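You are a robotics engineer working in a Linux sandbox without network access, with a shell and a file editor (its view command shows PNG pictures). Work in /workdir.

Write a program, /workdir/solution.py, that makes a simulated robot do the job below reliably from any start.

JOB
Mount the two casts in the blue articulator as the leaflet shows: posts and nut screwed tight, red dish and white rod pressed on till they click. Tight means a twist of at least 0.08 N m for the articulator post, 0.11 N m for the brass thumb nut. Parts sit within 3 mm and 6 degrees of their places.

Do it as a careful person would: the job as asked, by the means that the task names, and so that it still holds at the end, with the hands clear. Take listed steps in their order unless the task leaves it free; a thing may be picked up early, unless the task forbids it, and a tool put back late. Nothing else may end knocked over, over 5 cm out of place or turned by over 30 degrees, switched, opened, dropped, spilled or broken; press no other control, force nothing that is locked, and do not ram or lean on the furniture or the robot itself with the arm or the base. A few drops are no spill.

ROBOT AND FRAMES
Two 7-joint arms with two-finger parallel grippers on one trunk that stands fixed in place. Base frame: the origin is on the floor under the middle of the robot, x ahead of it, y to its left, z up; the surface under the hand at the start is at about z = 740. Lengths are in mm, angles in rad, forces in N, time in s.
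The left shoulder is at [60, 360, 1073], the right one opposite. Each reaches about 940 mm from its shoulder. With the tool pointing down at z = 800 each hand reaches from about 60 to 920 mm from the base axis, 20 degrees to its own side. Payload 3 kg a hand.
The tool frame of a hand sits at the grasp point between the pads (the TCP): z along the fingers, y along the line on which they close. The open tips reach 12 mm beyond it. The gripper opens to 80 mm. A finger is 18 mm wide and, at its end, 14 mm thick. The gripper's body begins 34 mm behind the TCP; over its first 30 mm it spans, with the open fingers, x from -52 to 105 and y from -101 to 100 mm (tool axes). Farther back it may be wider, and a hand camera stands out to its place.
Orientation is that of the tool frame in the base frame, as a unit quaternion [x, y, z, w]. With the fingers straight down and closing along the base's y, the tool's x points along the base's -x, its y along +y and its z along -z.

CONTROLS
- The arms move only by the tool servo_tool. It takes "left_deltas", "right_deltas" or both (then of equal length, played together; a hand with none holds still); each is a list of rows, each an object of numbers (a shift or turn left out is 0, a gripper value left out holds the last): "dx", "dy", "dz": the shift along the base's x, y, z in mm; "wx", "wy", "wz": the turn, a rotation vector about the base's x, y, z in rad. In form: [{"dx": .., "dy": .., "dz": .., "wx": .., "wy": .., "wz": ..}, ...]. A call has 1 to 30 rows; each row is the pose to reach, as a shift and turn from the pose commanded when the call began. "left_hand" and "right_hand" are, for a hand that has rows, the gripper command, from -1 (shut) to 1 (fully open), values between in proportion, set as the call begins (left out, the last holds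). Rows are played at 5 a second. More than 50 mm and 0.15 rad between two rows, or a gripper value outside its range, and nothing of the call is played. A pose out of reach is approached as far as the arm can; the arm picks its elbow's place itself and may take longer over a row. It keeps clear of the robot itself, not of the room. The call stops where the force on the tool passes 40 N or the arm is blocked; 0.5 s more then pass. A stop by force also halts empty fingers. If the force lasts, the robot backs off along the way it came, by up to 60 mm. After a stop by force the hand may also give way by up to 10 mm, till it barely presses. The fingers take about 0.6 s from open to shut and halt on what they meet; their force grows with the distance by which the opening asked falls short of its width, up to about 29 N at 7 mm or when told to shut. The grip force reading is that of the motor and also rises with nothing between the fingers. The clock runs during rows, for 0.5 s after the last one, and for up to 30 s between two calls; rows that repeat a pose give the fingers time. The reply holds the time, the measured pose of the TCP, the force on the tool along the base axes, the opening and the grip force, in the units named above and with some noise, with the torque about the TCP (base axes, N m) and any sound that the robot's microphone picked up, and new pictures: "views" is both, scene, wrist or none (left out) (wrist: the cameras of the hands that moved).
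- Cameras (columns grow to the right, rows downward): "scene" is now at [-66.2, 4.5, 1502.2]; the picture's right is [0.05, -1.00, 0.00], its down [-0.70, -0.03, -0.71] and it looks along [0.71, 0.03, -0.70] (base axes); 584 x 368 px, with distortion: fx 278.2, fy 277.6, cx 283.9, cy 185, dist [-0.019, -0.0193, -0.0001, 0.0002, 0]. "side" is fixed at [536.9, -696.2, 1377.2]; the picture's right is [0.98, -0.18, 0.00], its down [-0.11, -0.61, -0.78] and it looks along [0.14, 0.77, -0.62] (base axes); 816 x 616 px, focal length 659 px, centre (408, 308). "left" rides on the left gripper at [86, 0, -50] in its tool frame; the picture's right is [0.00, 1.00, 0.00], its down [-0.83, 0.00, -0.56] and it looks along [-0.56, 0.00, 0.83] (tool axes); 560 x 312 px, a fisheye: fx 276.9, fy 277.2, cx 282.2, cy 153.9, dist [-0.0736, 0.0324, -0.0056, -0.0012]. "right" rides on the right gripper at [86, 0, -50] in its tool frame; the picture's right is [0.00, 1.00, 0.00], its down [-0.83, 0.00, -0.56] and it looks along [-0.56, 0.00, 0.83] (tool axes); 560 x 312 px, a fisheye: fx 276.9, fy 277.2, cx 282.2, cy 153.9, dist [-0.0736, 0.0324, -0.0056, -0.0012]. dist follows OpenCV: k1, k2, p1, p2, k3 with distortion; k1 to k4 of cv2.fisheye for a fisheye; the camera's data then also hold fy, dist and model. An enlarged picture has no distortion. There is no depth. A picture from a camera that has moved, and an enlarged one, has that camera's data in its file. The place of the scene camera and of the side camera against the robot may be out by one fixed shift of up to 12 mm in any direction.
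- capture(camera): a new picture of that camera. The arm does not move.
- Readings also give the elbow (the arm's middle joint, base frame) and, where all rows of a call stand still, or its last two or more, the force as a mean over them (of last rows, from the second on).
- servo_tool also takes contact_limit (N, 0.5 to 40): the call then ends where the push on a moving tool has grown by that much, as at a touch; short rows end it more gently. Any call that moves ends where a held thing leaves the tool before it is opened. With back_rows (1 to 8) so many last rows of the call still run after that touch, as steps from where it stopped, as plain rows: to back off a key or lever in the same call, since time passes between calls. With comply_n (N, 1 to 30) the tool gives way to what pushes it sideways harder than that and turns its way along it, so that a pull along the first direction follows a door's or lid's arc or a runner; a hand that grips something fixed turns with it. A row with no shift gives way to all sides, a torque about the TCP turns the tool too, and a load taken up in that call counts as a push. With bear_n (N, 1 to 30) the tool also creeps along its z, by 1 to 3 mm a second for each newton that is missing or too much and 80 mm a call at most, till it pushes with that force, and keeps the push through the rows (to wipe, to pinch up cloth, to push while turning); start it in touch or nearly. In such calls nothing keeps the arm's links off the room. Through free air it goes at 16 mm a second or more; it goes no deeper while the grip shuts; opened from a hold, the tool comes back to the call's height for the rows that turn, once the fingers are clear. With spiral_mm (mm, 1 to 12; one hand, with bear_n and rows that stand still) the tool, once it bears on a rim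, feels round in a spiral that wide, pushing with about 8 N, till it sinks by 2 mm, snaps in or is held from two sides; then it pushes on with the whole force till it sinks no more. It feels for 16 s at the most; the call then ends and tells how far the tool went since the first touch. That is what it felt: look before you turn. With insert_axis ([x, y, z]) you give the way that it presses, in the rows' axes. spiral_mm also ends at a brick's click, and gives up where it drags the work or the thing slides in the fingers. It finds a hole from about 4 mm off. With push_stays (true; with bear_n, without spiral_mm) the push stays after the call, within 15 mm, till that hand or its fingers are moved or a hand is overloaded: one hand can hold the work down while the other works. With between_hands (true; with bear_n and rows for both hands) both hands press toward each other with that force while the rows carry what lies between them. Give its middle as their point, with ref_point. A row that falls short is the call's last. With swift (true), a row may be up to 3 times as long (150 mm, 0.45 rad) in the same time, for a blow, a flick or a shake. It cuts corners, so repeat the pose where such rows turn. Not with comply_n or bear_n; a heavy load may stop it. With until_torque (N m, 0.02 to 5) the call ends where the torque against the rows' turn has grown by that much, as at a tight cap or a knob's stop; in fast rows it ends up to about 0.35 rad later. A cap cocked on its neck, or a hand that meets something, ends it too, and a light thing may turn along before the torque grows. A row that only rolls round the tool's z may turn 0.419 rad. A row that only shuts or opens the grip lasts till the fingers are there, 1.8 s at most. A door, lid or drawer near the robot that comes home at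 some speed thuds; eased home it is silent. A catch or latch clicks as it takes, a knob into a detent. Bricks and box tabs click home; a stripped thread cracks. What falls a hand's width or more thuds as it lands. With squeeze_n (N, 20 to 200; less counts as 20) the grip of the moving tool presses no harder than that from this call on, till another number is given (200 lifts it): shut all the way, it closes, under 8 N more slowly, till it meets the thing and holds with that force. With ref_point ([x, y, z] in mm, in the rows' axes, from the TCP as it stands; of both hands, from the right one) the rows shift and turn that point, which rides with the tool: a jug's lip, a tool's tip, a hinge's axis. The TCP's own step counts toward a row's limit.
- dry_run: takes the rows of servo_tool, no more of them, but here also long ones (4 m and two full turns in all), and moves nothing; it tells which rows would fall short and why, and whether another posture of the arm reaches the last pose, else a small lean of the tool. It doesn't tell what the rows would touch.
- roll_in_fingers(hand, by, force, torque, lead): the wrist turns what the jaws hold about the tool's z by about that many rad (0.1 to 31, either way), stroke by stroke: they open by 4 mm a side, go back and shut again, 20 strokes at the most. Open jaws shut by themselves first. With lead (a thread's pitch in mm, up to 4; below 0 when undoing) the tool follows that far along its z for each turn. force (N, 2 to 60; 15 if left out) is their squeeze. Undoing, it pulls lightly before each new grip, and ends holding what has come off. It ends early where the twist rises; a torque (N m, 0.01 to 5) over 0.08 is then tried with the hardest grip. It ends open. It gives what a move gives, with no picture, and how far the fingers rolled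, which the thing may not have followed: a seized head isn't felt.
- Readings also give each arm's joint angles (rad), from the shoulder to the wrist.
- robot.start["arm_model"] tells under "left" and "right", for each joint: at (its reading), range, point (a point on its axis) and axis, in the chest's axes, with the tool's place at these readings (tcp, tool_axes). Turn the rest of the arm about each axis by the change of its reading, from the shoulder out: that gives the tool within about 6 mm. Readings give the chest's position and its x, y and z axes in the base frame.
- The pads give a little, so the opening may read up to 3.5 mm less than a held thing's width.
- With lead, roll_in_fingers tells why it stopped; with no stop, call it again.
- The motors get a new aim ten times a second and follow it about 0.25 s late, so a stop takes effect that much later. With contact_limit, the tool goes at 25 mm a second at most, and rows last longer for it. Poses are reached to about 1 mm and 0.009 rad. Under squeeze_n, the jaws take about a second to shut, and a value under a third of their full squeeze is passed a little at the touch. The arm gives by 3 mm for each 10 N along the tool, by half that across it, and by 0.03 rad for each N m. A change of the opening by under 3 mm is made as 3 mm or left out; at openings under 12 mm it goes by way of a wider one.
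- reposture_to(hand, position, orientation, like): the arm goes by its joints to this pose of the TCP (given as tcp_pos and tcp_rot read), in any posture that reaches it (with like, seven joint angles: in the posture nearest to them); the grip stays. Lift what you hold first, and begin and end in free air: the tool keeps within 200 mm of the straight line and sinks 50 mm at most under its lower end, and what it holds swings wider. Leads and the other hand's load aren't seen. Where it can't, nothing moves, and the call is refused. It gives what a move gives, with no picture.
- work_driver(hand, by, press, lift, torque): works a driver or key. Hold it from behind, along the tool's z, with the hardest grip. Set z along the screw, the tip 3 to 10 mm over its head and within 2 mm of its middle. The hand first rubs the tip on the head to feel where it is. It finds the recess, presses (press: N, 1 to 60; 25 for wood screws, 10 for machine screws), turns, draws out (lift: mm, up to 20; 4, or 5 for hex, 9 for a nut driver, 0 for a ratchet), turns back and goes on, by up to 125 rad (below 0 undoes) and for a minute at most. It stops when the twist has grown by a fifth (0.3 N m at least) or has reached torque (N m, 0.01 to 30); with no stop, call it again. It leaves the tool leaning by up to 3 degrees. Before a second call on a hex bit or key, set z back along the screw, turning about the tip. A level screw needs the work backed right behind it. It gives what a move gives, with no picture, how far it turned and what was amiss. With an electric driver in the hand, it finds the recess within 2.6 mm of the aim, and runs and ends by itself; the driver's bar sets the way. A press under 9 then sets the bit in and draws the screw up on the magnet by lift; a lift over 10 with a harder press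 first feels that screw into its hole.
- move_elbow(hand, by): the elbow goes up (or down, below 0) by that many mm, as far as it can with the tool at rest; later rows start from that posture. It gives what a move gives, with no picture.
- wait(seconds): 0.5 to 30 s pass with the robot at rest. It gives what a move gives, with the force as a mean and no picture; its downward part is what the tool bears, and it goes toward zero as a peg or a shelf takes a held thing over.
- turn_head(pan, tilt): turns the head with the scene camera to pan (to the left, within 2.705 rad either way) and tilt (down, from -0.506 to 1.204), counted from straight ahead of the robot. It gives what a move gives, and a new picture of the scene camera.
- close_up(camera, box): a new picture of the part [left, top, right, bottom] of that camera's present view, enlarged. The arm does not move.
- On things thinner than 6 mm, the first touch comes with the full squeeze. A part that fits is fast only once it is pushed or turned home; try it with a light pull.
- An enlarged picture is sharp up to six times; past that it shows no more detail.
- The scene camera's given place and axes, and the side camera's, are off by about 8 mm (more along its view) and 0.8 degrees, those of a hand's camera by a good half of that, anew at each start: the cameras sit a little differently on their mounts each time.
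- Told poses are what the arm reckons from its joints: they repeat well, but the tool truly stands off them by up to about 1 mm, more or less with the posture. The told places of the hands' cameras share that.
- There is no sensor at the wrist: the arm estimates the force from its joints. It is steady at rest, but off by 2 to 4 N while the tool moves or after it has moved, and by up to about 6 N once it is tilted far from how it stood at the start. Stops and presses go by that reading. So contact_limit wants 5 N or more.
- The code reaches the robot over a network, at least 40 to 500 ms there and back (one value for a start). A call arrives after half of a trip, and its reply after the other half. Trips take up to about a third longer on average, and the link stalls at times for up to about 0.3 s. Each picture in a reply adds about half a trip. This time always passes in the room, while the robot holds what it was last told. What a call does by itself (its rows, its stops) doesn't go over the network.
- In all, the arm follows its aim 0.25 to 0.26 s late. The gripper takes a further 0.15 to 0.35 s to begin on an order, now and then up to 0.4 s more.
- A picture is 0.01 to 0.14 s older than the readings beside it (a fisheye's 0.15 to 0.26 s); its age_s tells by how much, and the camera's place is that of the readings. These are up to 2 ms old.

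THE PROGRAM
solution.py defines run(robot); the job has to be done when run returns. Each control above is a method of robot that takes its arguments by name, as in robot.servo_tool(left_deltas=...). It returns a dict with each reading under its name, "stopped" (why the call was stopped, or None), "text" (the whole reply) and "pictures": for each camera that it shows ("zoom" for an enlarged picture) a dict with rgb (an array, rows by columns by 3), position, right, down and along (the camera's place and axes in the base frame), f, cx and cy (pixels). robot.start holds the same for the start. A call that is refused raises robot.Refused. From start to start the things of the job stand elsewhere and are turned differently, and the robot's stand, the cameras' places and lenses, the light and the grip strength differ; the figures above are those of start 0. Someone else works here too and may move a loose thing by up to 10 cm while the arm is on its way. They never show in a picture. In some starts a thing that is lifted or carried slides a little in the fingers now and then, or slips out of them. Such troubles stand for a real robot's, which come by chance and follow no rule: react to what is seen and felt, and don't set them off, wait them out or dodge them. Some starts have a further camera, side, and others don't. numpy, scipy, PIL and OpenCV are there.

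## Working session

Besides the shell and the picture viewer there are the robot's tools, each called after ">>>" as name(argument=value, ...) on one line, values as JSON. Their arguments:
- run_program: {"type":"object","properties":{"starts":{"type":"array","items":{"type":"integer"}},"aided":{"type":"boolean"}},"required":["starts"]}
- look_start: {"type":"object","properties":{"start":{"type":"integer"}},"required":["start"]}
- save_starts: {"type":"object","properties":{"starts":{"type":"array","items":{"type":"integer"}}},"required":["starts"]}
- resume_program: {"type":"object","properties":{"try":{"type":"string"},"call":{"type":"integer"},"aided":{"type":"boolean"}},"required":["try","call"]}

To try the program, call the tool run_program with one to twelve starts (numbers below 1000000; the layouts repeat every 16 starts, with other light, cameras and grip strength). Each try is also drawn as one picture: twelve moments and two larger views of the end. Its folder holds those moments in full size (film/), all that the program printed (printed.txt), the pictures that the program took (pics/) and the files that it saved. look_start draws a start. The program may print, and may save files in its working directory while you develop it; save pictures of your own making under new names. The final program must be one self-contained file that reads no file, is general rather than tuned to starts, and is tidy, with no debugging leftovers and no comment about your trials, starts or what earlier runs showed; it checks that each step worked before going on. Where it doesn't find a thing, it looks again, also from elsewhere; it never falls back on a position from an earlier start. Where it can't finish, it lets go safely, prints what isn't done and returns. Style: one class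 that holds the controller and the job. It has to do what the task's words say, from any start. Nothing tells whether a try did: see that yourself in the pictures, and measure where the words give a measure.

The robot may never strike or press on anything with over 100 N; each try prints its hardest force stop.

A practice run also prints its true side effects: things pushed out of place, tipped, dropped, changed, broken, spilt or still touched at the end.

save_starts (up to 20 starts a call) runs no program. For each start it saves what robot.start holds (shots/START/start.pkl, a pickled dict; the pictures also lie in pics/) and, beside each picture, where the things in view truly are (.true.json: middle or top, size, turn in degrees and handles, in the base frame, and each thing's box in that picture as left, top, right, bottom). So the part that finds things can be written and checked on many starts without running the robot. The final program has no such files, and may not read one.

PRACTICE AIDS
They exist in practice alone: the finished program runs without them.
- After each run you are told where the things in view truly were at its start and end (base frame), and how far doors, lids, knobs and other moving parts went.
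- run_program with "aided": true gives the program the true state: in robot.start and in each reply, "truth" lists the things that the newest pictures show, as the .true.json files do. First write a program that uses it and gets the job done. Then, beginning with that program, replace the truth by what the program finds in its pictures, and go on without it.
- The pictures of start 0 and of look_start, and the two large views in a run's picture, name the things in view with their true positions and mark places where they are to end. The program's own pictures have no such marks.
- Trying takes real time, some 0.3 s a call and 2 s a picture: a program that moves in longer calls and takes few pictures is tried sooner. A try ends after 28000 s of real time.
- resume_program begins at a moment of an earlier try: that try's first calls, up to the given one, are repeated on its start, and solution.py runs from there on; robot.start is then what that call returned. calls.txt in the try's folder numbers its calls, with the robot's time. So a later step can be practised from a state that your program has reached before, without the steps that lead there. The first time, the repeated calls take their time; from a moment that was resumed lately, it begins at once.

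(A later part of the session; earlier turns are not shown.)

View /workdir/runs/031_start95/film.png

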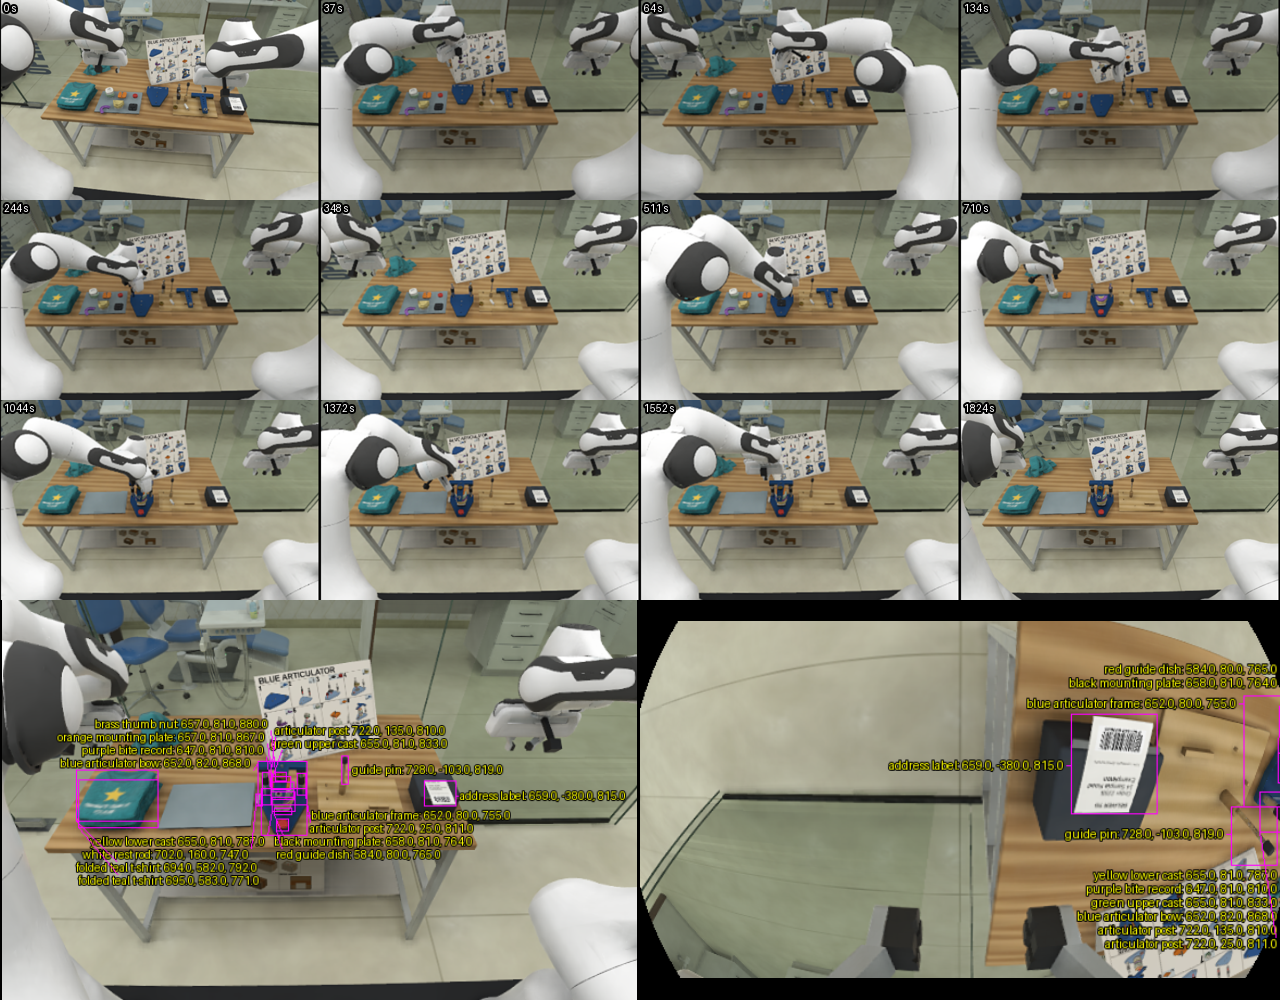

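```bash
cd /workdir; ls src; wc -l src/*; tail -150 runs/031_start95/calls.txt | cut -c1-160 | head -150
```

```text
arm.py
find.py
geo.py
head.py
job.py
parts.py
plan.py
sight.py
   106 src/arm.py
   259 src/find.py
   232 src/geo.py
    20 src/head.py
   849 src/job.py
   198 src/parts.py
   468 src/plan.py
   214 src/sight.py
  2346 total
372 1199.2 s servo_tool
373 1201.9 s servo_tool
374 1202.1 s close_up
375 1206.8 s servo_tool
376 1207.0 s close_up
377 1210.9 s servo_tool
378 1211.1 s close_up
379 1211.4 s close_up
380 1218.1 s servo_tool
381 1218.3 s close_up
382 1220.1 s servo_tool
383 1224.0 s servo_tool
384 1225.1 s servo_tool
385 1226.7 s servo_tool
386 1228.6 s servo_tool
387 1234.6 s servo_tool
388 1236.5 s servo_tool
389 1238.8 s servo_tool
390 1239.0 s close_up
391 1243.2 s servo_tool
392 1243.5 s close_up
393 1250.4 s servo_tool
394 1253.9 s servo_tool
395 1254.1 s close_up
396 1257.8 s servo_tool
397 1258.0 s close_up
398 1263.3 s servo_tool
399 1263.5 s close_up
400 1267.2 s servo_tool
401 1267.4 s close_up
402 1267.7 s close_up
403 1299.3 s servo_tool
404 1299.6 s close_up
405 1305.4 s servo_tool
406 1305.6 s close_up
407 1309.2 s servo_tool
408 1309.5 s close_up
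409 1314.2 s servo_tool
410 1314.5 s close_up
411 1321.2 s servo_tool
412 1321.4 s close_up
413 1325.1 s servo_tool
414 1325.2 s close_up
415 1325.6 s close_up
416 1357.6 s servo_tool
417 1357.8 s close_up
418 1363.6 s servo_tool
419 1363.8 s close_up
420 1367.5 s servo_tool
421 1367.7 s close_up
422 1372.1 s servo_tool
423 1372.2 s close_up
424 1379.0 s servo_tool
425 1379.2 s close_up
426 1382.9 s servo_tool
427 1383.1 s close_up
428 1383.4 s close_up
429 1415.4 s servo_tool
430 1415.6 s close_up
431 1421.5 s servo_tool
432 1421.7 s close_up
433 1425.3 s servo_tool
434 1425.5 s close_up
435 1429.8 s servo_tool
436 1430.0 s close_up
437 1436.8 s servo_tool
438 1436.9 s close_up
439 1440.6 s servo_tool
440 1440.8 s close_up
441 1441.2 s close_up
442 1473.2 s servo_tool
443 1473.4 s close_up
444 1479.2 s servo_tool
445 1479.4 s close_up
446 1483.0 s servo_tool
447 1483.2 s close_up
448 1487.6 s servo_tool
449 1487.8 s close_up
450 1494.5 s servo_tool
451 1494.7 s close_up
452 1498.4 s servo_tool
453 1498.6 s close_up
454 1498.9 s close_up
455 1530.9 s servo_tool
456 1531.1 s close_up
457 1537.0 s servo_tool
458 1537.2 s close_up
459 1540.8 s servo_tool
460 1541.0 s close_up
461 1545.5 s servo_tool
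462 1545.7 s close_up
463 1552.4 s servo_tool
464 1552.6 s close_up
465 1556.3 s servo_tool
466 1556.5 s close_up
467 1556.8 s close_up
468 1588.8 s servo_tool
469 1589.0 s close_up
470 1594.9 s servo_tool
471 1595.1 s close_up
472 1598.7 s servo_tool
473 1598.9 s close_up
474 1603.2 s servo_tool
475 1603.4 s close_up
476 1610.1 s servo_tool
477 1610.3 s close_up
478 1614.0 s servo_tool
479 1614.2 s close_up
480 1614.5 s close_up
481 1646.5 s servo_tool
482 1646.7 s close_up
483 1652.6 s servo_tool
484 1652.8 s close_up
485 1656.4 s servo_tool
486 1656.6 s close_up
487 1660.9 s servo_tool
488 1661.1 s close_up
489 1667.8 s servo_tool
490 1668.0 s close_up
491 1671.7 s servo_tool
492 1671.8 s close_up
493 1672.2 s close_up
494 1704.2 s servo_tool
495 1704.4 s close_up
496 1710.2 s servo_tool
497 1710.4 s close_up
498 1714.1 s servo_tool
499 1714.3 s close_up
500 1718.6 s servo_tool
501 1718.8 s close_up
502 1724.9 s servo_tool
503 1725.1 s close_up
504 1732.0 s servo_tool
505 1735.5 s servo_tool
506 1735.7 s close_up
507 1736.0 s close_up
508 1767.6 s servo_tool
509 1767.8 s close_up
510 1772.9 s servo_tool
511 1773.1 s close_up
512 1777.5 s servo_tool
513 1777.7 s close_up
514 1780.7 s servo_tool
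515 1780.9 s close_up
516 1785.3 s servo_tool
517 1785.5 s close_up
518 1790.0 s servo_tool
519 1790.2 s close_up
520 1790.5 s close_up
521 1823.7 s servo_tool
```

```bash
cd /workdir; cat src/plan.py
```

```text
# ---------------------------------------------------------------- planning

STAND_OFF, HOVER, APART = 45.0, 10.0, 100.0
CORNERS = np.array([(i, j, k) for i in (0, 1) for j in (0, 1) for k in (0, 1)])
SLOPES = [pitch(half + slope) @ DOWN for half in (0, 180)
          for slope in (0, 10, -10, 22, -22, 35, -35, 46, -46, 57, -57, 68, -68, 80, -80, 90)]


def surroundings(things, clutter):
    """What a hand has to keep clear of: points on the things, and the boards that raise the ground."""
    clouds, boards = [clutter], []
    for one in things:
        model = MODELS[one.kind]
        points = model.coarse
        if one.kind in BOARDS:
            boards.append((inv(one.pose), model.high[:2]))
            points = points[(points[:, 2] > 9) | (np.abs(points[:, :2]) > model.high[:2] - 2).any(1)]
        clouds.append(carry(one.pose, points))
    return Record(points=np.concatenate(clouds), boards=boards, hazards={})


def ground(world, points):
    height = np.full(np.shape(points)[:-1], TABLE)
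    for into, half in world.boards:
        height = np.where((np.abs(carry(into, points)[..., :2]) < half).all(-1), TABLE + 8, height)
    return height


def nearby(world, point, radius):
    near = np.linalg.norm((world.points - point)[:, :2], axis=1) < radius
    return Record(points=world.points[near], boards=world.boards, hazards=world.hazards)


def box_gaps(world, where, boxes, most=25.0):
    """How far each box at a pose is from the things, and how far from the ground."""
    corners = carry(where, boxes[:, CORNERS, np.arange(3)])
    over = (corners[..., 2] - ground(world, corners)).min(1)
    points = carry(inv(where), world.points[world.points[:, 2] > corners[..., 2].min() - most])
    points = points[((points > boxes.min((0, 1)) - most) & (points < boxes.max((0, 1)) + most)).all(1)]
    outside = np.maximum(np.maximum(boxes[:, :1] - points, points - boxes[:, 1:]), 0)
    return np.sqrt(np.einsum("bpi,bpi->bp", outside, outside).min(1, initial=most ** 2)), over


def wrist_gap(world, hand, tool):
    wrist = shoulder(hand) + posture(hand, tool)[0]
    if wrist[2] > TABLE + 260:
        return 100.0
    return np.linalg.norm(world.points - wrist, axis=1).min(initial=wrist[2] - TABLE) - 75


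def clearance(world, hand, tool, opening, load=None):
    """The smallest gap round a hand and the part that it holds."""
    gaps = [*box_gaps(world, tool, hand_boxes(opening)), [wrist_gap(world, hand, tool)]]
    if load:
        model = MODELS[load.kind]
        gaps += box_gaps(world, tool @ load.held, np.array([(model.low, model.high)]))
    return np.concatenate(gaps).min()


def hazard(world, hand, tool, opening):
    """The cost of how near a hand comes to things; infinite where it would touch."""
    case = (opening, *tool[:3].round(2).flat)
    if case not in world.hazards:
        gaps, over = box_gaps(world, tool, hand_boxes(opening), 12.0)
        if gaps.min() < 0.9 or over.min() < 1.2:
            world.hazards[case] = np.inf
        else:
            world.hazards[case] = (3 / gaps - 3 / 12).sum() + 8 / gaps[6:].min() - 8 / 12 + 1 / over.min()
    if np.isfinite(world.hazards[case]) and tilts(tool) > 20 and wrist_gap(world, hand, tool) < 5:
        return np.inf
    return world.hazards[case]


def grounded(world, tools):
    """Which tool poses have the hand in the ground."""
    corners = hand_boxes(12)[:, CORNERS[1::2], np.arange(3)].reshape(-1, 3)
    return (tools[..., 2, :3] @ corners.T).min(-1) + tools[..., 2, 3] < ground(world, tools[..., :3, 3]) - 8


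def settled(kind, where, world):
    """A measured pose, set level on the ground where it nearly is, and never below it.
    A round part is turned to have its y level."""
    model = MODELS[kind]
    middle, points = carry(where, model.middle), carry(where, model.coarse)
    flat = spin(heading(where) if PERIOD[kind] else 0)
    flat[:3, 3] = middle - carry(flat, model.middle)
    floor = float(ground(world, middle))
    if lean(where) < np.clip(150 / model.high[1], 4, 10) and abs(flat[2, 3] - floor) < 3 and kind != "guide pin":
        return raised(flat, floor - flat[2, 3])
    sunk = (ground(world, points) - points[:, 2]).max()
    where = raised(where, sunk if 0 < sunk < 3 else 0)
    return where @ spin(np.arctan2(where[2, 1], where[2, 0]) / DEG if PERIOD[kind] == 0 and lean(where) > 4 else 0)


def tilts(tools):
    return np.arccos(np.clip(-tools[..., 2, 2], -1, 1)) / DEG


def grasps(kind, where):
    """The ways to pinch a part that lies at a pose: the tool in the part's axes, the width and a cost."""
    found = []
    for one in GRIPS[kind]:
        for slope in SLOPES:
            tool = one.at @ slope
            up = where[2, :3] @ tool[:3, :3]
            if up[2] < -0.3 and abs(up[1]) < 0.75:
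                ways = [up] + ([tool[2, :3], unit(up + tool[2, :3])] if 15 < lean(where) < 80 else [])
                for shift in [np.zeros(3)] + [way * (lift, 0, lift) for way in ways for lift in (4, 7, 9, 10.3)]:
                    if abs(shift[0]) < 6.6:
                        shifted = tool.copy()
                        shifted[:3, 3] += tool[:3, :3] @ shift
                        cost = one.cost + 0.15 * norm(shift) + 3 * (norm(shift) > 10) + 4 * abs(up[1])
                        found.append(Record(tool=shifted, width=one.width, cost=cost))
    return found


def pinches(kind, grasp):
    """Whether the pads get a fair hold at a grasp, with no wider piece of the part in their way."""
    x, y, z = carry(inv(grasp.tool), MODELS[kind].skin).T
    inset, beyond = np.minimum(9 - np.abs(x), 12 - z)[z > -8], np.abs(y[z > -8]) - grasp.width / 2
    return (inset[np.abs(beyond) < 2] > 3.6).any() and not (inset[np.abs(beyond - 9) < 6.5] > 1).any()


def approaches(part, width):
    """Openings with which to go over a part, how far off its middle (the fingers then slide it over), and a cost."""
    ways = [(min(width + 16, 80), 0, 0), (width + 9, 0, 1)]
    if part.kind in ("bow", "dish", "nut", "black plate") and lean(part.pose) < 8:
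        ways += [(width + 2 * abs(aside) + 11, aside, 2 + abs(aside) / 6) for aside in (-7, 7, -14, 14)]
    return [way for way in ways if way[0] <= 80]


def apart(taker, grasp):
    """Whether a hand on a grasp keeps clear of the other hand, also as it lets go."""
    gaps = box_gaps(taker, grasp.tool, hand_boxes(grasp.width + 5), 14.0)[0]
    return gaps[:6].min() > 5 and gaps[6:].min() > 13


def plan_carry(part, goals, before, after, hands=tuple(SIDES), limit=40.0, near=None, taker=None):
    """The best hand, grasp and goal by which to carry a part from one world into another, or None.

    It prefers to begin near a given tool pose. A taker is the other hand, in the part's axes, that is to get the part.
    """
    options = grasps(part.kind, part.pose)
    if not options:
        return None
    tools = np.array([option.tool for option in options])
    picks, puts = part.pose @ tools, np.array(goals)[:, None] @ tools
    cost = np.array([option.cost for option in options]) + (tilts(picks) / 30) ** 2 + tilts(puts) / 10
    cost += (3 - np.einsum("gnij,nij->gn", puts[..., :3, :3], picks[:, :3, :3])) / 8
    cost[(tilts(puts) > (100 if taker else 75)) | grounded(before, picks) | grounded(after, puts)] = np.inf
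    if near is not None:
        cost += 3 * (np.einsum("nij,ij->n", picks[:, :3, :3], near[:3, :3]) < 2.985)
    for tool in part.failed:
        cost += 10 * (np.einsum("nij,ij->n", picks[:, :3, :3], tool[:3, :3]) > 2.8)
    cost = np.array([cost + strain(hand, picks) + strain(hand, puts) for hand in hands])
    before, after = nearby(before, part.pose[:3, 3], 300), nearby(after, goals[0][:3, 3], 300)
    best, at_pick = None, {}
    for h, g, n in zip(*np.unravel_index(np.argsort(cost, axis=None)[:20000], cost.shape)):
        if cost[h, g, n] > limit:
            break
        hand, width = hands[h], options[n].width
        if (h, n) not in at_pick:
            at_pick[h, n] = (np.inf, 0, 0)
            if not pinches(part.kind, options[n]) or taker and not apart(taker, options[n]):
                continue
            at_pick[h, n] = min((hazard(before, hand, picks[n] @ pose((0, aside, 0)), opening) + extra, opening, aside)
                                for opening, aside, extra in approaches(part, width))
        risk, opening, aside = at_pick[h, n]
        if cost[h, g, n] + 0.6 * risk > limit:
            continue
        risk += hazard(after, hand, puts[g, n], width + 9)
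        if cost[h, g, n] + risk < (best.cost if best else limit):
            best = Record(part=part, hand=hand, grasp=options[n].tool, width=width, opening=opening, aside=aside,
                          goal=goals[g], cost=cost[h, g, n] + risk)
            limit = cost[h, g, n] + 0.6 * risk
    return best


def alike(kind, goal):
    """The poses in which a part is in a goal just as well."""
    return [goal @ spin(turn) for turn in range(0, 360, PERIOD[kind] or 30)]


def plan_lift(part, world, hands=tuple(SIDES), near=None):
    """How a hand can get at a part at all, or None."""
    return plan_carry(part, [pose((0, 0, 200)) @ part.pose], world, surroundings([], np.zeros((0, 3))), hands, 35, near)


def shoves(part, world, table, area):
    """The (direction, length) pairs by which a part can slide freely, those that end with the most room first."""
    points = carry(part.pose, MODELS[part.kind].coarse)
    middle, bottom = points.mean(0), points[:, 2].min()
    low, tall = (cKDTree(np.r_[world.points[world.points[:, 2] > bottom + height], [middle + 999]])
                 for height in (2.5, 35))
    found = []
    for azimuth in range(0, 360, 20):
        way = spin(azimuth)[:3, 0]
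        for length in range(10, 81, 10):
            gap = low.query(points + length * way, distance_upper_bound=40)[0].min()
            if gap < 2 or not table[cells_of(points + length * way, area, table)].all():
                break
            end = middle + length * way
            room = min(gap, 30) + min(tall.query(end + 35 * UP)[0], 120)
            found.append((room - 0.25 * length - 0.1 * abs(end[0] - 700), way, length))
    return [(way, length) for _, way, length in sorted(found, key=lambda one: -one[0]) if length in (20, 40, 60, 80)]


def plan_shove(part, before, after, table, area):
    """How the shut fingers can push a part, best to where it can be taken.
    Returns a hand and its poses at both ends, or None."""
    points = carry(part.pose, MODELS[part.kind].coarse)
    middle = points.mean(0)
    before, after = nearby(before, middle, 330), nearby(after, middle, 330)
    turns = [spin(azimuth) @ pitch(-tilt) @ DOWN @ spin(roll) for tilt in (0, 15, 28, 42) for roll in range(0, 360, 30)
             for azimuth in range(-90, 91 if tilt else -89, 30)]
    tips = hand_boxes(0)[[0, 3]][:, CORNERS, np.arange(3)].reshape(-1, 3)
    plans = []
    for way, length in shoves(part, after, table, area):
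        ahead, aside = ((points - middle) @ np.c_[way, np.cross(UP, way)]).T
        rear = middle + way * (ahead[np.abs(aside) < 16].min() - 4)
        for turn in turns:
            corners = carry(turn, tips)
            front = carry(turn, (0, 0, 12)) * (1, 1, 0)
            front += way * ((corners[corners[:, 2] < corners[:, 2].min() + 20] - front) @ way).max()
            height = max(points[:, 2].min() + 2.5, middle[2] - 4) - corners[:, 2].min()
            start = pose(np.r_[(rear - front)[:2], height]) @ turn
            path = [pose(way * along) @ start for along in np.linspace(0, length + 4, length // 10 + 1)]
            hand = min(SIDES, key=lambda side: strain(side, np.array(path)).max())
            if (strain(hand, np.array(path)).max() < 6 and hazard(before, hand, start, 0) < 12
                    and all(hazard(after, hand, tool, 0) < 12 for tool in path[1:])):
                plans.append(Record(hand=hand, start=start, end=path[-1]))
                if plan_lift(thing(part.kind, pose(way * length) @ part.pose), after):
                    return plans[-1]
                break
    return plans[0] if plans else None


def free_spots(room, area, world, kind, hands):
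    """Some places within reach of the hands, the roomiest and handiest first, where a part can be set down."""
    space = cv2.distanceTransform(np.pad(room, 1).astype(np.uint8), cv2.DIST_L2, 3)[1:-1:6, 1:-1:6].ravel() * GRID
    places = level(np.argwhere(np.ones_like(room[::6, ::6]))[:, ::-1] * 6 * GRID + area[0], TABLE)
    reach = np.array([np.linalg.norm((places - shoulder(hand))[:, :2], axis=1) for hand in hands])
    space[reach.min(0) > 770] = 0
    roomy = space > min((MODELS[kind].high - MODELS[kind].low).max() / 2 + 10, 0.8 * space.max())
    places, space, reach = places[roomy], space[roomy], reach[:, roomy]
    places[:, 2] = ground(world, places)
    tall = thinned(world.points[world.points[:, 2] > TABLE + 45], 15)
    elbow_room = np.linalg.norm(places[:, None, :2] - tall[:, :2], axis=2).min(1, initial=130)
    effort = 0.4 * np.abs(reach.min(0) - 650) + 0.15 * np.maximum(reach.max(0) - 760, 0)
    merit = elbow_room + 2 * np.minimum(space, 70) - effort
    spots = []
    for place in places[np.argsort(-merit)]:
        if len(spots) < 6 and all(norm(place - other) > 70 for other in spots):
            spots.append(place)
    return spots


def resting(kind, spot, turn):
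    """The pose in which a part, turned so, touches the ground with its middle over a spot."""
    model = MODELS[kind]
    return pose(spot - (*carry(turn, model.middle)[:2], carry(turn, model.coarse)[:, 2].min())) @ turn


def plan_rest(load, tool, world, spots, places):
    """The best pose in which to put a held part down: in one of some places, or else on a free spot,
    upright, as it lay, or as it hangs with the tool straight down."""
    model = MODELS[load.kind]
    ways = [pose(turn=way[:3, :3]) for way in (np.eye(4), load.origin, DOWN @ load.held)]
    on_spots = [resting(load.kind, spot, spin(yaw) @ way)
                for spot in spots for way in ways for yaw in range(0, 360, 30)]

    def cost(rest, slant):
        there = rest @ inv(load.held)
        crowded = box_gaps(world, raised(rest, 4), np.array([(model.low, model.high)]))[0][0] < 1.5
        tried = any(norm(rest[:3, 3] - other[:3, 3]) < 60 for other in load.tried)
        return (strain(load.hand, there) + min(hazard(world, load.hand, there, load.width + 10), 60 + 3 * tilts(there))
                + tilts(there) / 10 + slant / 5 + 20 * crowded + 40 * tried + norm(there[:3, 3] - tool[:3, 3]) / 100)

    costs = [cost(rest, 2 * abs(lean(rest) - 90) if load.kind == "guide pin" else lean(rest)) for rest in on_spots]
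    costs += [cost(place, lean(place) - 25) for place in places]
    return (on_spots + places)[np.argmin(costs)]


def plan_relay(part, seat, before, after, later, spots):
    """The best carry to a free spot from which the part can later be brought to its seat, or None.

    A slender part that lies may also be laid down again. Another may be set down aslant, to tip onto its underside.
    """
    kind, best = part.kind, None
    toppled = bool(lean(part.pose) > 45)
    tilts_at_rest = [0] * (kind != "guide pin") + [90] * (toppled and kind in SLENDER or kind == "guide pin")
    axis = unit(np.cross(part.pose[2, :3], UP))
    slants = (0,) if kind in SLENDER or not toppled else (0, 18, 33) if MODELS[kind].high[2] > 20 else (0, 25, 45)
    for spot in spots:
        for tilt in tilts_at_rest:
            for yaw in range(0, 360 if tilt else PERIOD[kind] or 1, 45):
                there = thing(kind, resting(kind, spot, spin(yaw) @ pitch(tilt)))
                goals = [resting(kind, spot, turn @ pose(turn=axis * slant * DEG))
                         for turn in alike(kind, spin(yaw) @ pitch(tilt)) for slant in slants]
                limit = best.total if best else 50.0
                first = plan_carry(part, goals, before, after, limit=limit - 2)
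                second = first and plan_carry(there, alike(kind, seat), later, later, limit=limit - first.cost)
                if second:
                    best, first.total, first.goals, first.rest = first, first.cost + second.cost, goals, there.pose
        if best and best.total < 25:
            break
    return best


def plan_handover(part, goals, before, after, hands=tuple(SIDES), near=None):
    """How one hand can lift a toppled part and hold it out, for the other to take it to a goal, or None."""
    best, middle = None, np.r_[goals[0][:2, 3], TABLE]
    at_goal = nearby(after, middle, 300)
    for giver in hands:
        taker, takes = OTHER[giver], {}
        for grasp in sorted(grasps(part.kind, goals[0]), key=lambda one: one.cost + tilts(one.tool) / 10):
            way = (grasp.width, *np.rint(grasp.tool[:3, 1:3] * (1, 3)).flat)
            if way not in takes and len(takes) < 14 and tilts(grasp.tool) < 50 and pinches(part.kind, grasp):
                costs = [strain(taker, goal @ grasp.tool) for goal in goals]
                costs = [cost + hazard(at_goal, taker, goal @ grasp.tool, grasp.width + 9) if cost < 20 else np.inf
                         for cost, goal in zip(costs, goals)]
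                if min(costs) < 25:
                    takes[way] = Record(part=part, hand=taker, grasp=grasp.tool, width=grasp.width, aside=0,
                                        opening=min(grasp.width + 14, 80), goal=goals[np.argmin(costs)],
                                        cost=grasp.cost + tilts(grasp.tool) / 10 + min(costs))
        turns = [spin(azimuth * SIDES[taker]) @ pitch(-tilt) @ DOWN @ spin(roll)
                 for azimuth in (-90, -60) for tilt in (90, 65, 40) for roll in range(0, 360, 45)]
        for shift in ((0, -170, 190), (0, 170, 190), (0, -170, 260), (0, 170, 260), (0, 0, 310)):
            world = nearby(after, middle + shift, 400)
            tools = [tool for tool in pose(middle + shift) @ np.array(turns) if strain(taker, tool) < 3
                     and np.isfinite(strain(taker, tool @ pose((0, 0, -APART))))
                     and clearance(world, taker, tool, 80) > 18]
            for then in takes.values() if tools else ():
                cloud = np.r_[hand_cloud(then.grasp, then.opening), hand_cloud(then.grasp, then.width)]
                extra = then.cost + shift[2] / 40
                plan = plan_carry(part, [tool @ inv(then.grasp) for tool in tools], before, after, (giver,),
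                                  (best.cost if best else 65) - extra, near, surroundings([], cloud))
                load = plan and Record(kind=part.kind, held=inv(plan.grasp))
                if plan and clearance(world, giver, plan.goal @ plan.grasp, 80, load) > 15:
                    best, plan.cost, plan.then = plan, plan.cost + extra, then
    return best


def seats(frame):
    """Where every part belongs on a frame at this pose."""
    places = {"frame": frame}
    for one in STEPS:
        places[one.name] = places[one.base] @ one.place
    return places


def upright_tool(hand, point, roll=0.0):
    """The tool straight down at a point, rolled so far from the middle of its range."""
    tool = pose(point) @ DOWN
    return pose(point) @ spin(roll - posture(hand, tool)[2]) @ DOWN


SCREW_GRIP = {"post": (75.0, 21.0), "nut": (15.0, 27.2)}


def plan_screwing(kind, seat, world):
    """The cost of turning a part full circle on its seat from straight above, and the better hand for it."""
    height, width = SCREW_GRIP[kind]
    point = seat[:3, 3] + height * UP
    world, body = nearby(world, point, 160), hand_boxes(width + 10)[6:]
    gap = min(box_gaps(world, pose(point) @ spin(turn) @ DOWN, body)[0].min() for turn in range(0, 360, 10))
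    return min((float(strain(hand, upright_tool(hand, point))) + 12 / (gap + 0.5), hand) for hand in SIDES)


def plan_pull(frame, world, room, area):
    """How far to draw the frame toward its front, within a mask of an area, for the hands to screw the parts on."""
    costs = {}
    for distance in range(0, 140, 10):
        moved = frame @ pose((-distance, 0, 0))
        outline = carry(moved, MODELS["frame"].coarse)
        if distance and not room[cells_of(outline[outline[:, 2] < TABLE + 8], area, room)].all():
            break
        places = seats(moved)
        turning = [plan_screwing(one.kind, places[one.name], world)[0] for one in STEPS if one.twist]
        costs[distance] = np.minimum(turning, 1000).sum() + distance / 40 + 2 * (distance > 0)
    return min(costs, key=costs.get)


def parking(hand):
    return pose((620, 520 * SIDES[hand], TABLE + 270)) @ DOWN


def vantage(point, distance, azimuth, slope):
    """A tool pose whose camera looks at a point, heading by azimuth and so many degrees off the vertical."""
    turn = spin(azimuth) @ pitch(15 - 0.9 * slope) @ DOWN
    eye = point + distance * (spin(azimuth) @ pitch(-slope))[:3, 2]
    return pose(eye - carry(turn, CAMERA[:3, 3])) @ turn


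def plan_look(hand, part, radius, earlier, neighbours, slope, world, scenery, load):
    """A free tool pose near its neighbours from which a part is seen well, and otherwise than in the earlier views."""
    model, point = MODELS[part.kind], middle_of(part)
    cases = [(max(1.5 * radius, 180) + farther, azimuth, off) for farther in (0, 50, 110, 180)
             for azimuth in range(0, 360, 20) for off in (8, 22, 36, 50)]
    tools = np.array([vantage(point, *case) for case in cases])
    eyes = (tools @ CAMERA)[:, :3, 3]
    cost = strain(hand, tools) + np.array([distance / 60 + abs(off - slope) / 20 for distance, _, off in cases])
    for tool in neighbours:
        cost += np.linalg.norm(tools[:, :3, 3] - tool[:3, 3], axis=1) / 500
        cost += np.sqrt(np.maximum(3 - np.einsum("nij,ij->n", tools[:, :3, :3], tool[:3, :3]), 0)) / 2
    for view in earlier:
        angle = np.arccos(np.clip(unit(eyes - point) @ unit(view.eye - point), -1, 1)) / DEG
        cost += np.maximum(min(50, 22 + slope) - angle, 0) / 5
    samples = carry(part.pose, model.coarse[::len(model.coarse) // 60 + 1])
    scenery = [(m, inv(p)) for m, p in scenery
               if norm(carry(p, m.middle) - point) < m.radius + 150 and p[2, 3] + m.high[2] > point[2]]
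    world, best = nearby(world, point, 520), (np.inf, None)
    for n in np.argsort(cost):
        if cost[n] >= best[0]:
            break
        hidden = np.zeros(len(samples), bool)
        for other, into in scenery + ([(MODELS[load.kind], inv(tools[n] @ load.held))] if load else []):
            hidden |= shadowed(other, carry(into, samples), carry(into, eyes[n]))
        if cost[n] + 8 * hidden.mean() < best[0] and clearance(world, hand, tools[n], 80, load) > 22:
            best = (cost[n] + 8 * hidden.mean(), tools[n])
    return best[1]


def low_route(world, hand, start, goal, load):
    """Waypoints that carry a load as low as they can, rather round things than over them; None if there are none."""
    direct = np.array([start] + stations(hand, start, goal, 20))
    share = np.linspace(0, 1, len(direct))
    way = (goal - start)[:3, 3] * (1, 1, 0)
    span = max(norm(way), 100 * norm(rotvec(goal @ inv(start))))
    world = nearby(world, start[:3, 3] + way / 2, norm(way) / 2 + 380)
    ends = [clearance(world, hand, tool, load.width, load) for tool in (start, goal)]
    margins = np.clip(np.minimum(ends[0] + 0.25 * span * share, ends[1] + 0.25 * span * (1 - share)) - 1, 8, 15)
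    best = (np.inf, None)
    for bulge in (0, 0.15, -0.15, 0.3, -0.3, 0.45, -0.45):
        path = direct.copy()
        path[:, :3, 3] += np.outer(np.sin(np.pi * share), np.cross(UP, way) * bulge)
        path[1:-1, 2, 3] = direct[:, 2, 3].min()
        for tool, margin in zip(path, margins):
            while tool[2, 3] < TABLE + 400 and clearance(world, hand, tool, load.width, load) < margin:
                tool[2, 3] += 8
        heights = path[:, 2, 3].copy()
        heights[1:-1] = ndimage.maximum_filter1d(heights, 3)[1:-1]
        path[:, 2, 3] = np.minimum(np.maximum.accumulate(heights), np.maximum.accumulate(heights[::-1])[::-1])
        toward_edge = np.maximum(direct[:, 0, 3].min() - path[:, 0, 3], 0)
        detour = 0.12 * norm(way) * abs(bulge) + 1.5 * toward_edge.mean()
        cost = path[:, 2, 3].mean() + detour + strain(hand, path).max()
        best = min(best, (cost, list(path) + [goal]), key=lambda one: one[0])
    return best[1]


def route(world, hand, start, goal, opening, load=None):
    """Waypoints from start to goal that keep a hand and its load clear: straight, or up and over."""
    def gap(a, b):
        local = nearby(world, (a[:3, 3] + b[:3, 3]) / 2, norm(a[:3, 3] - b[:3, 3]) / 2 + 300)
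        return min(clearance(local, hand, tool, opening, load) for tool in stations(hand, a, b, 20))

    low = load and low_route(world, hand, start, goal, load)
    if low:
        return low
    if gap(start, goal) > 18:
        return [goal]
    lowest = max(start[2, 3], goal[2, 3])
    for height in np.arange(lowest, max(lowest + 1, TABLE + 400), 20):
        high = [pose((0, 0, height - tool[2, 3])) @ tool for tool in (start, goal)]
        high = [tool if np.isfinite(strain(hand, tool)) else within_reach(hand, tool) for tool in high]
        if gap(*high) > 18:
            break
    return high + [goal]
```

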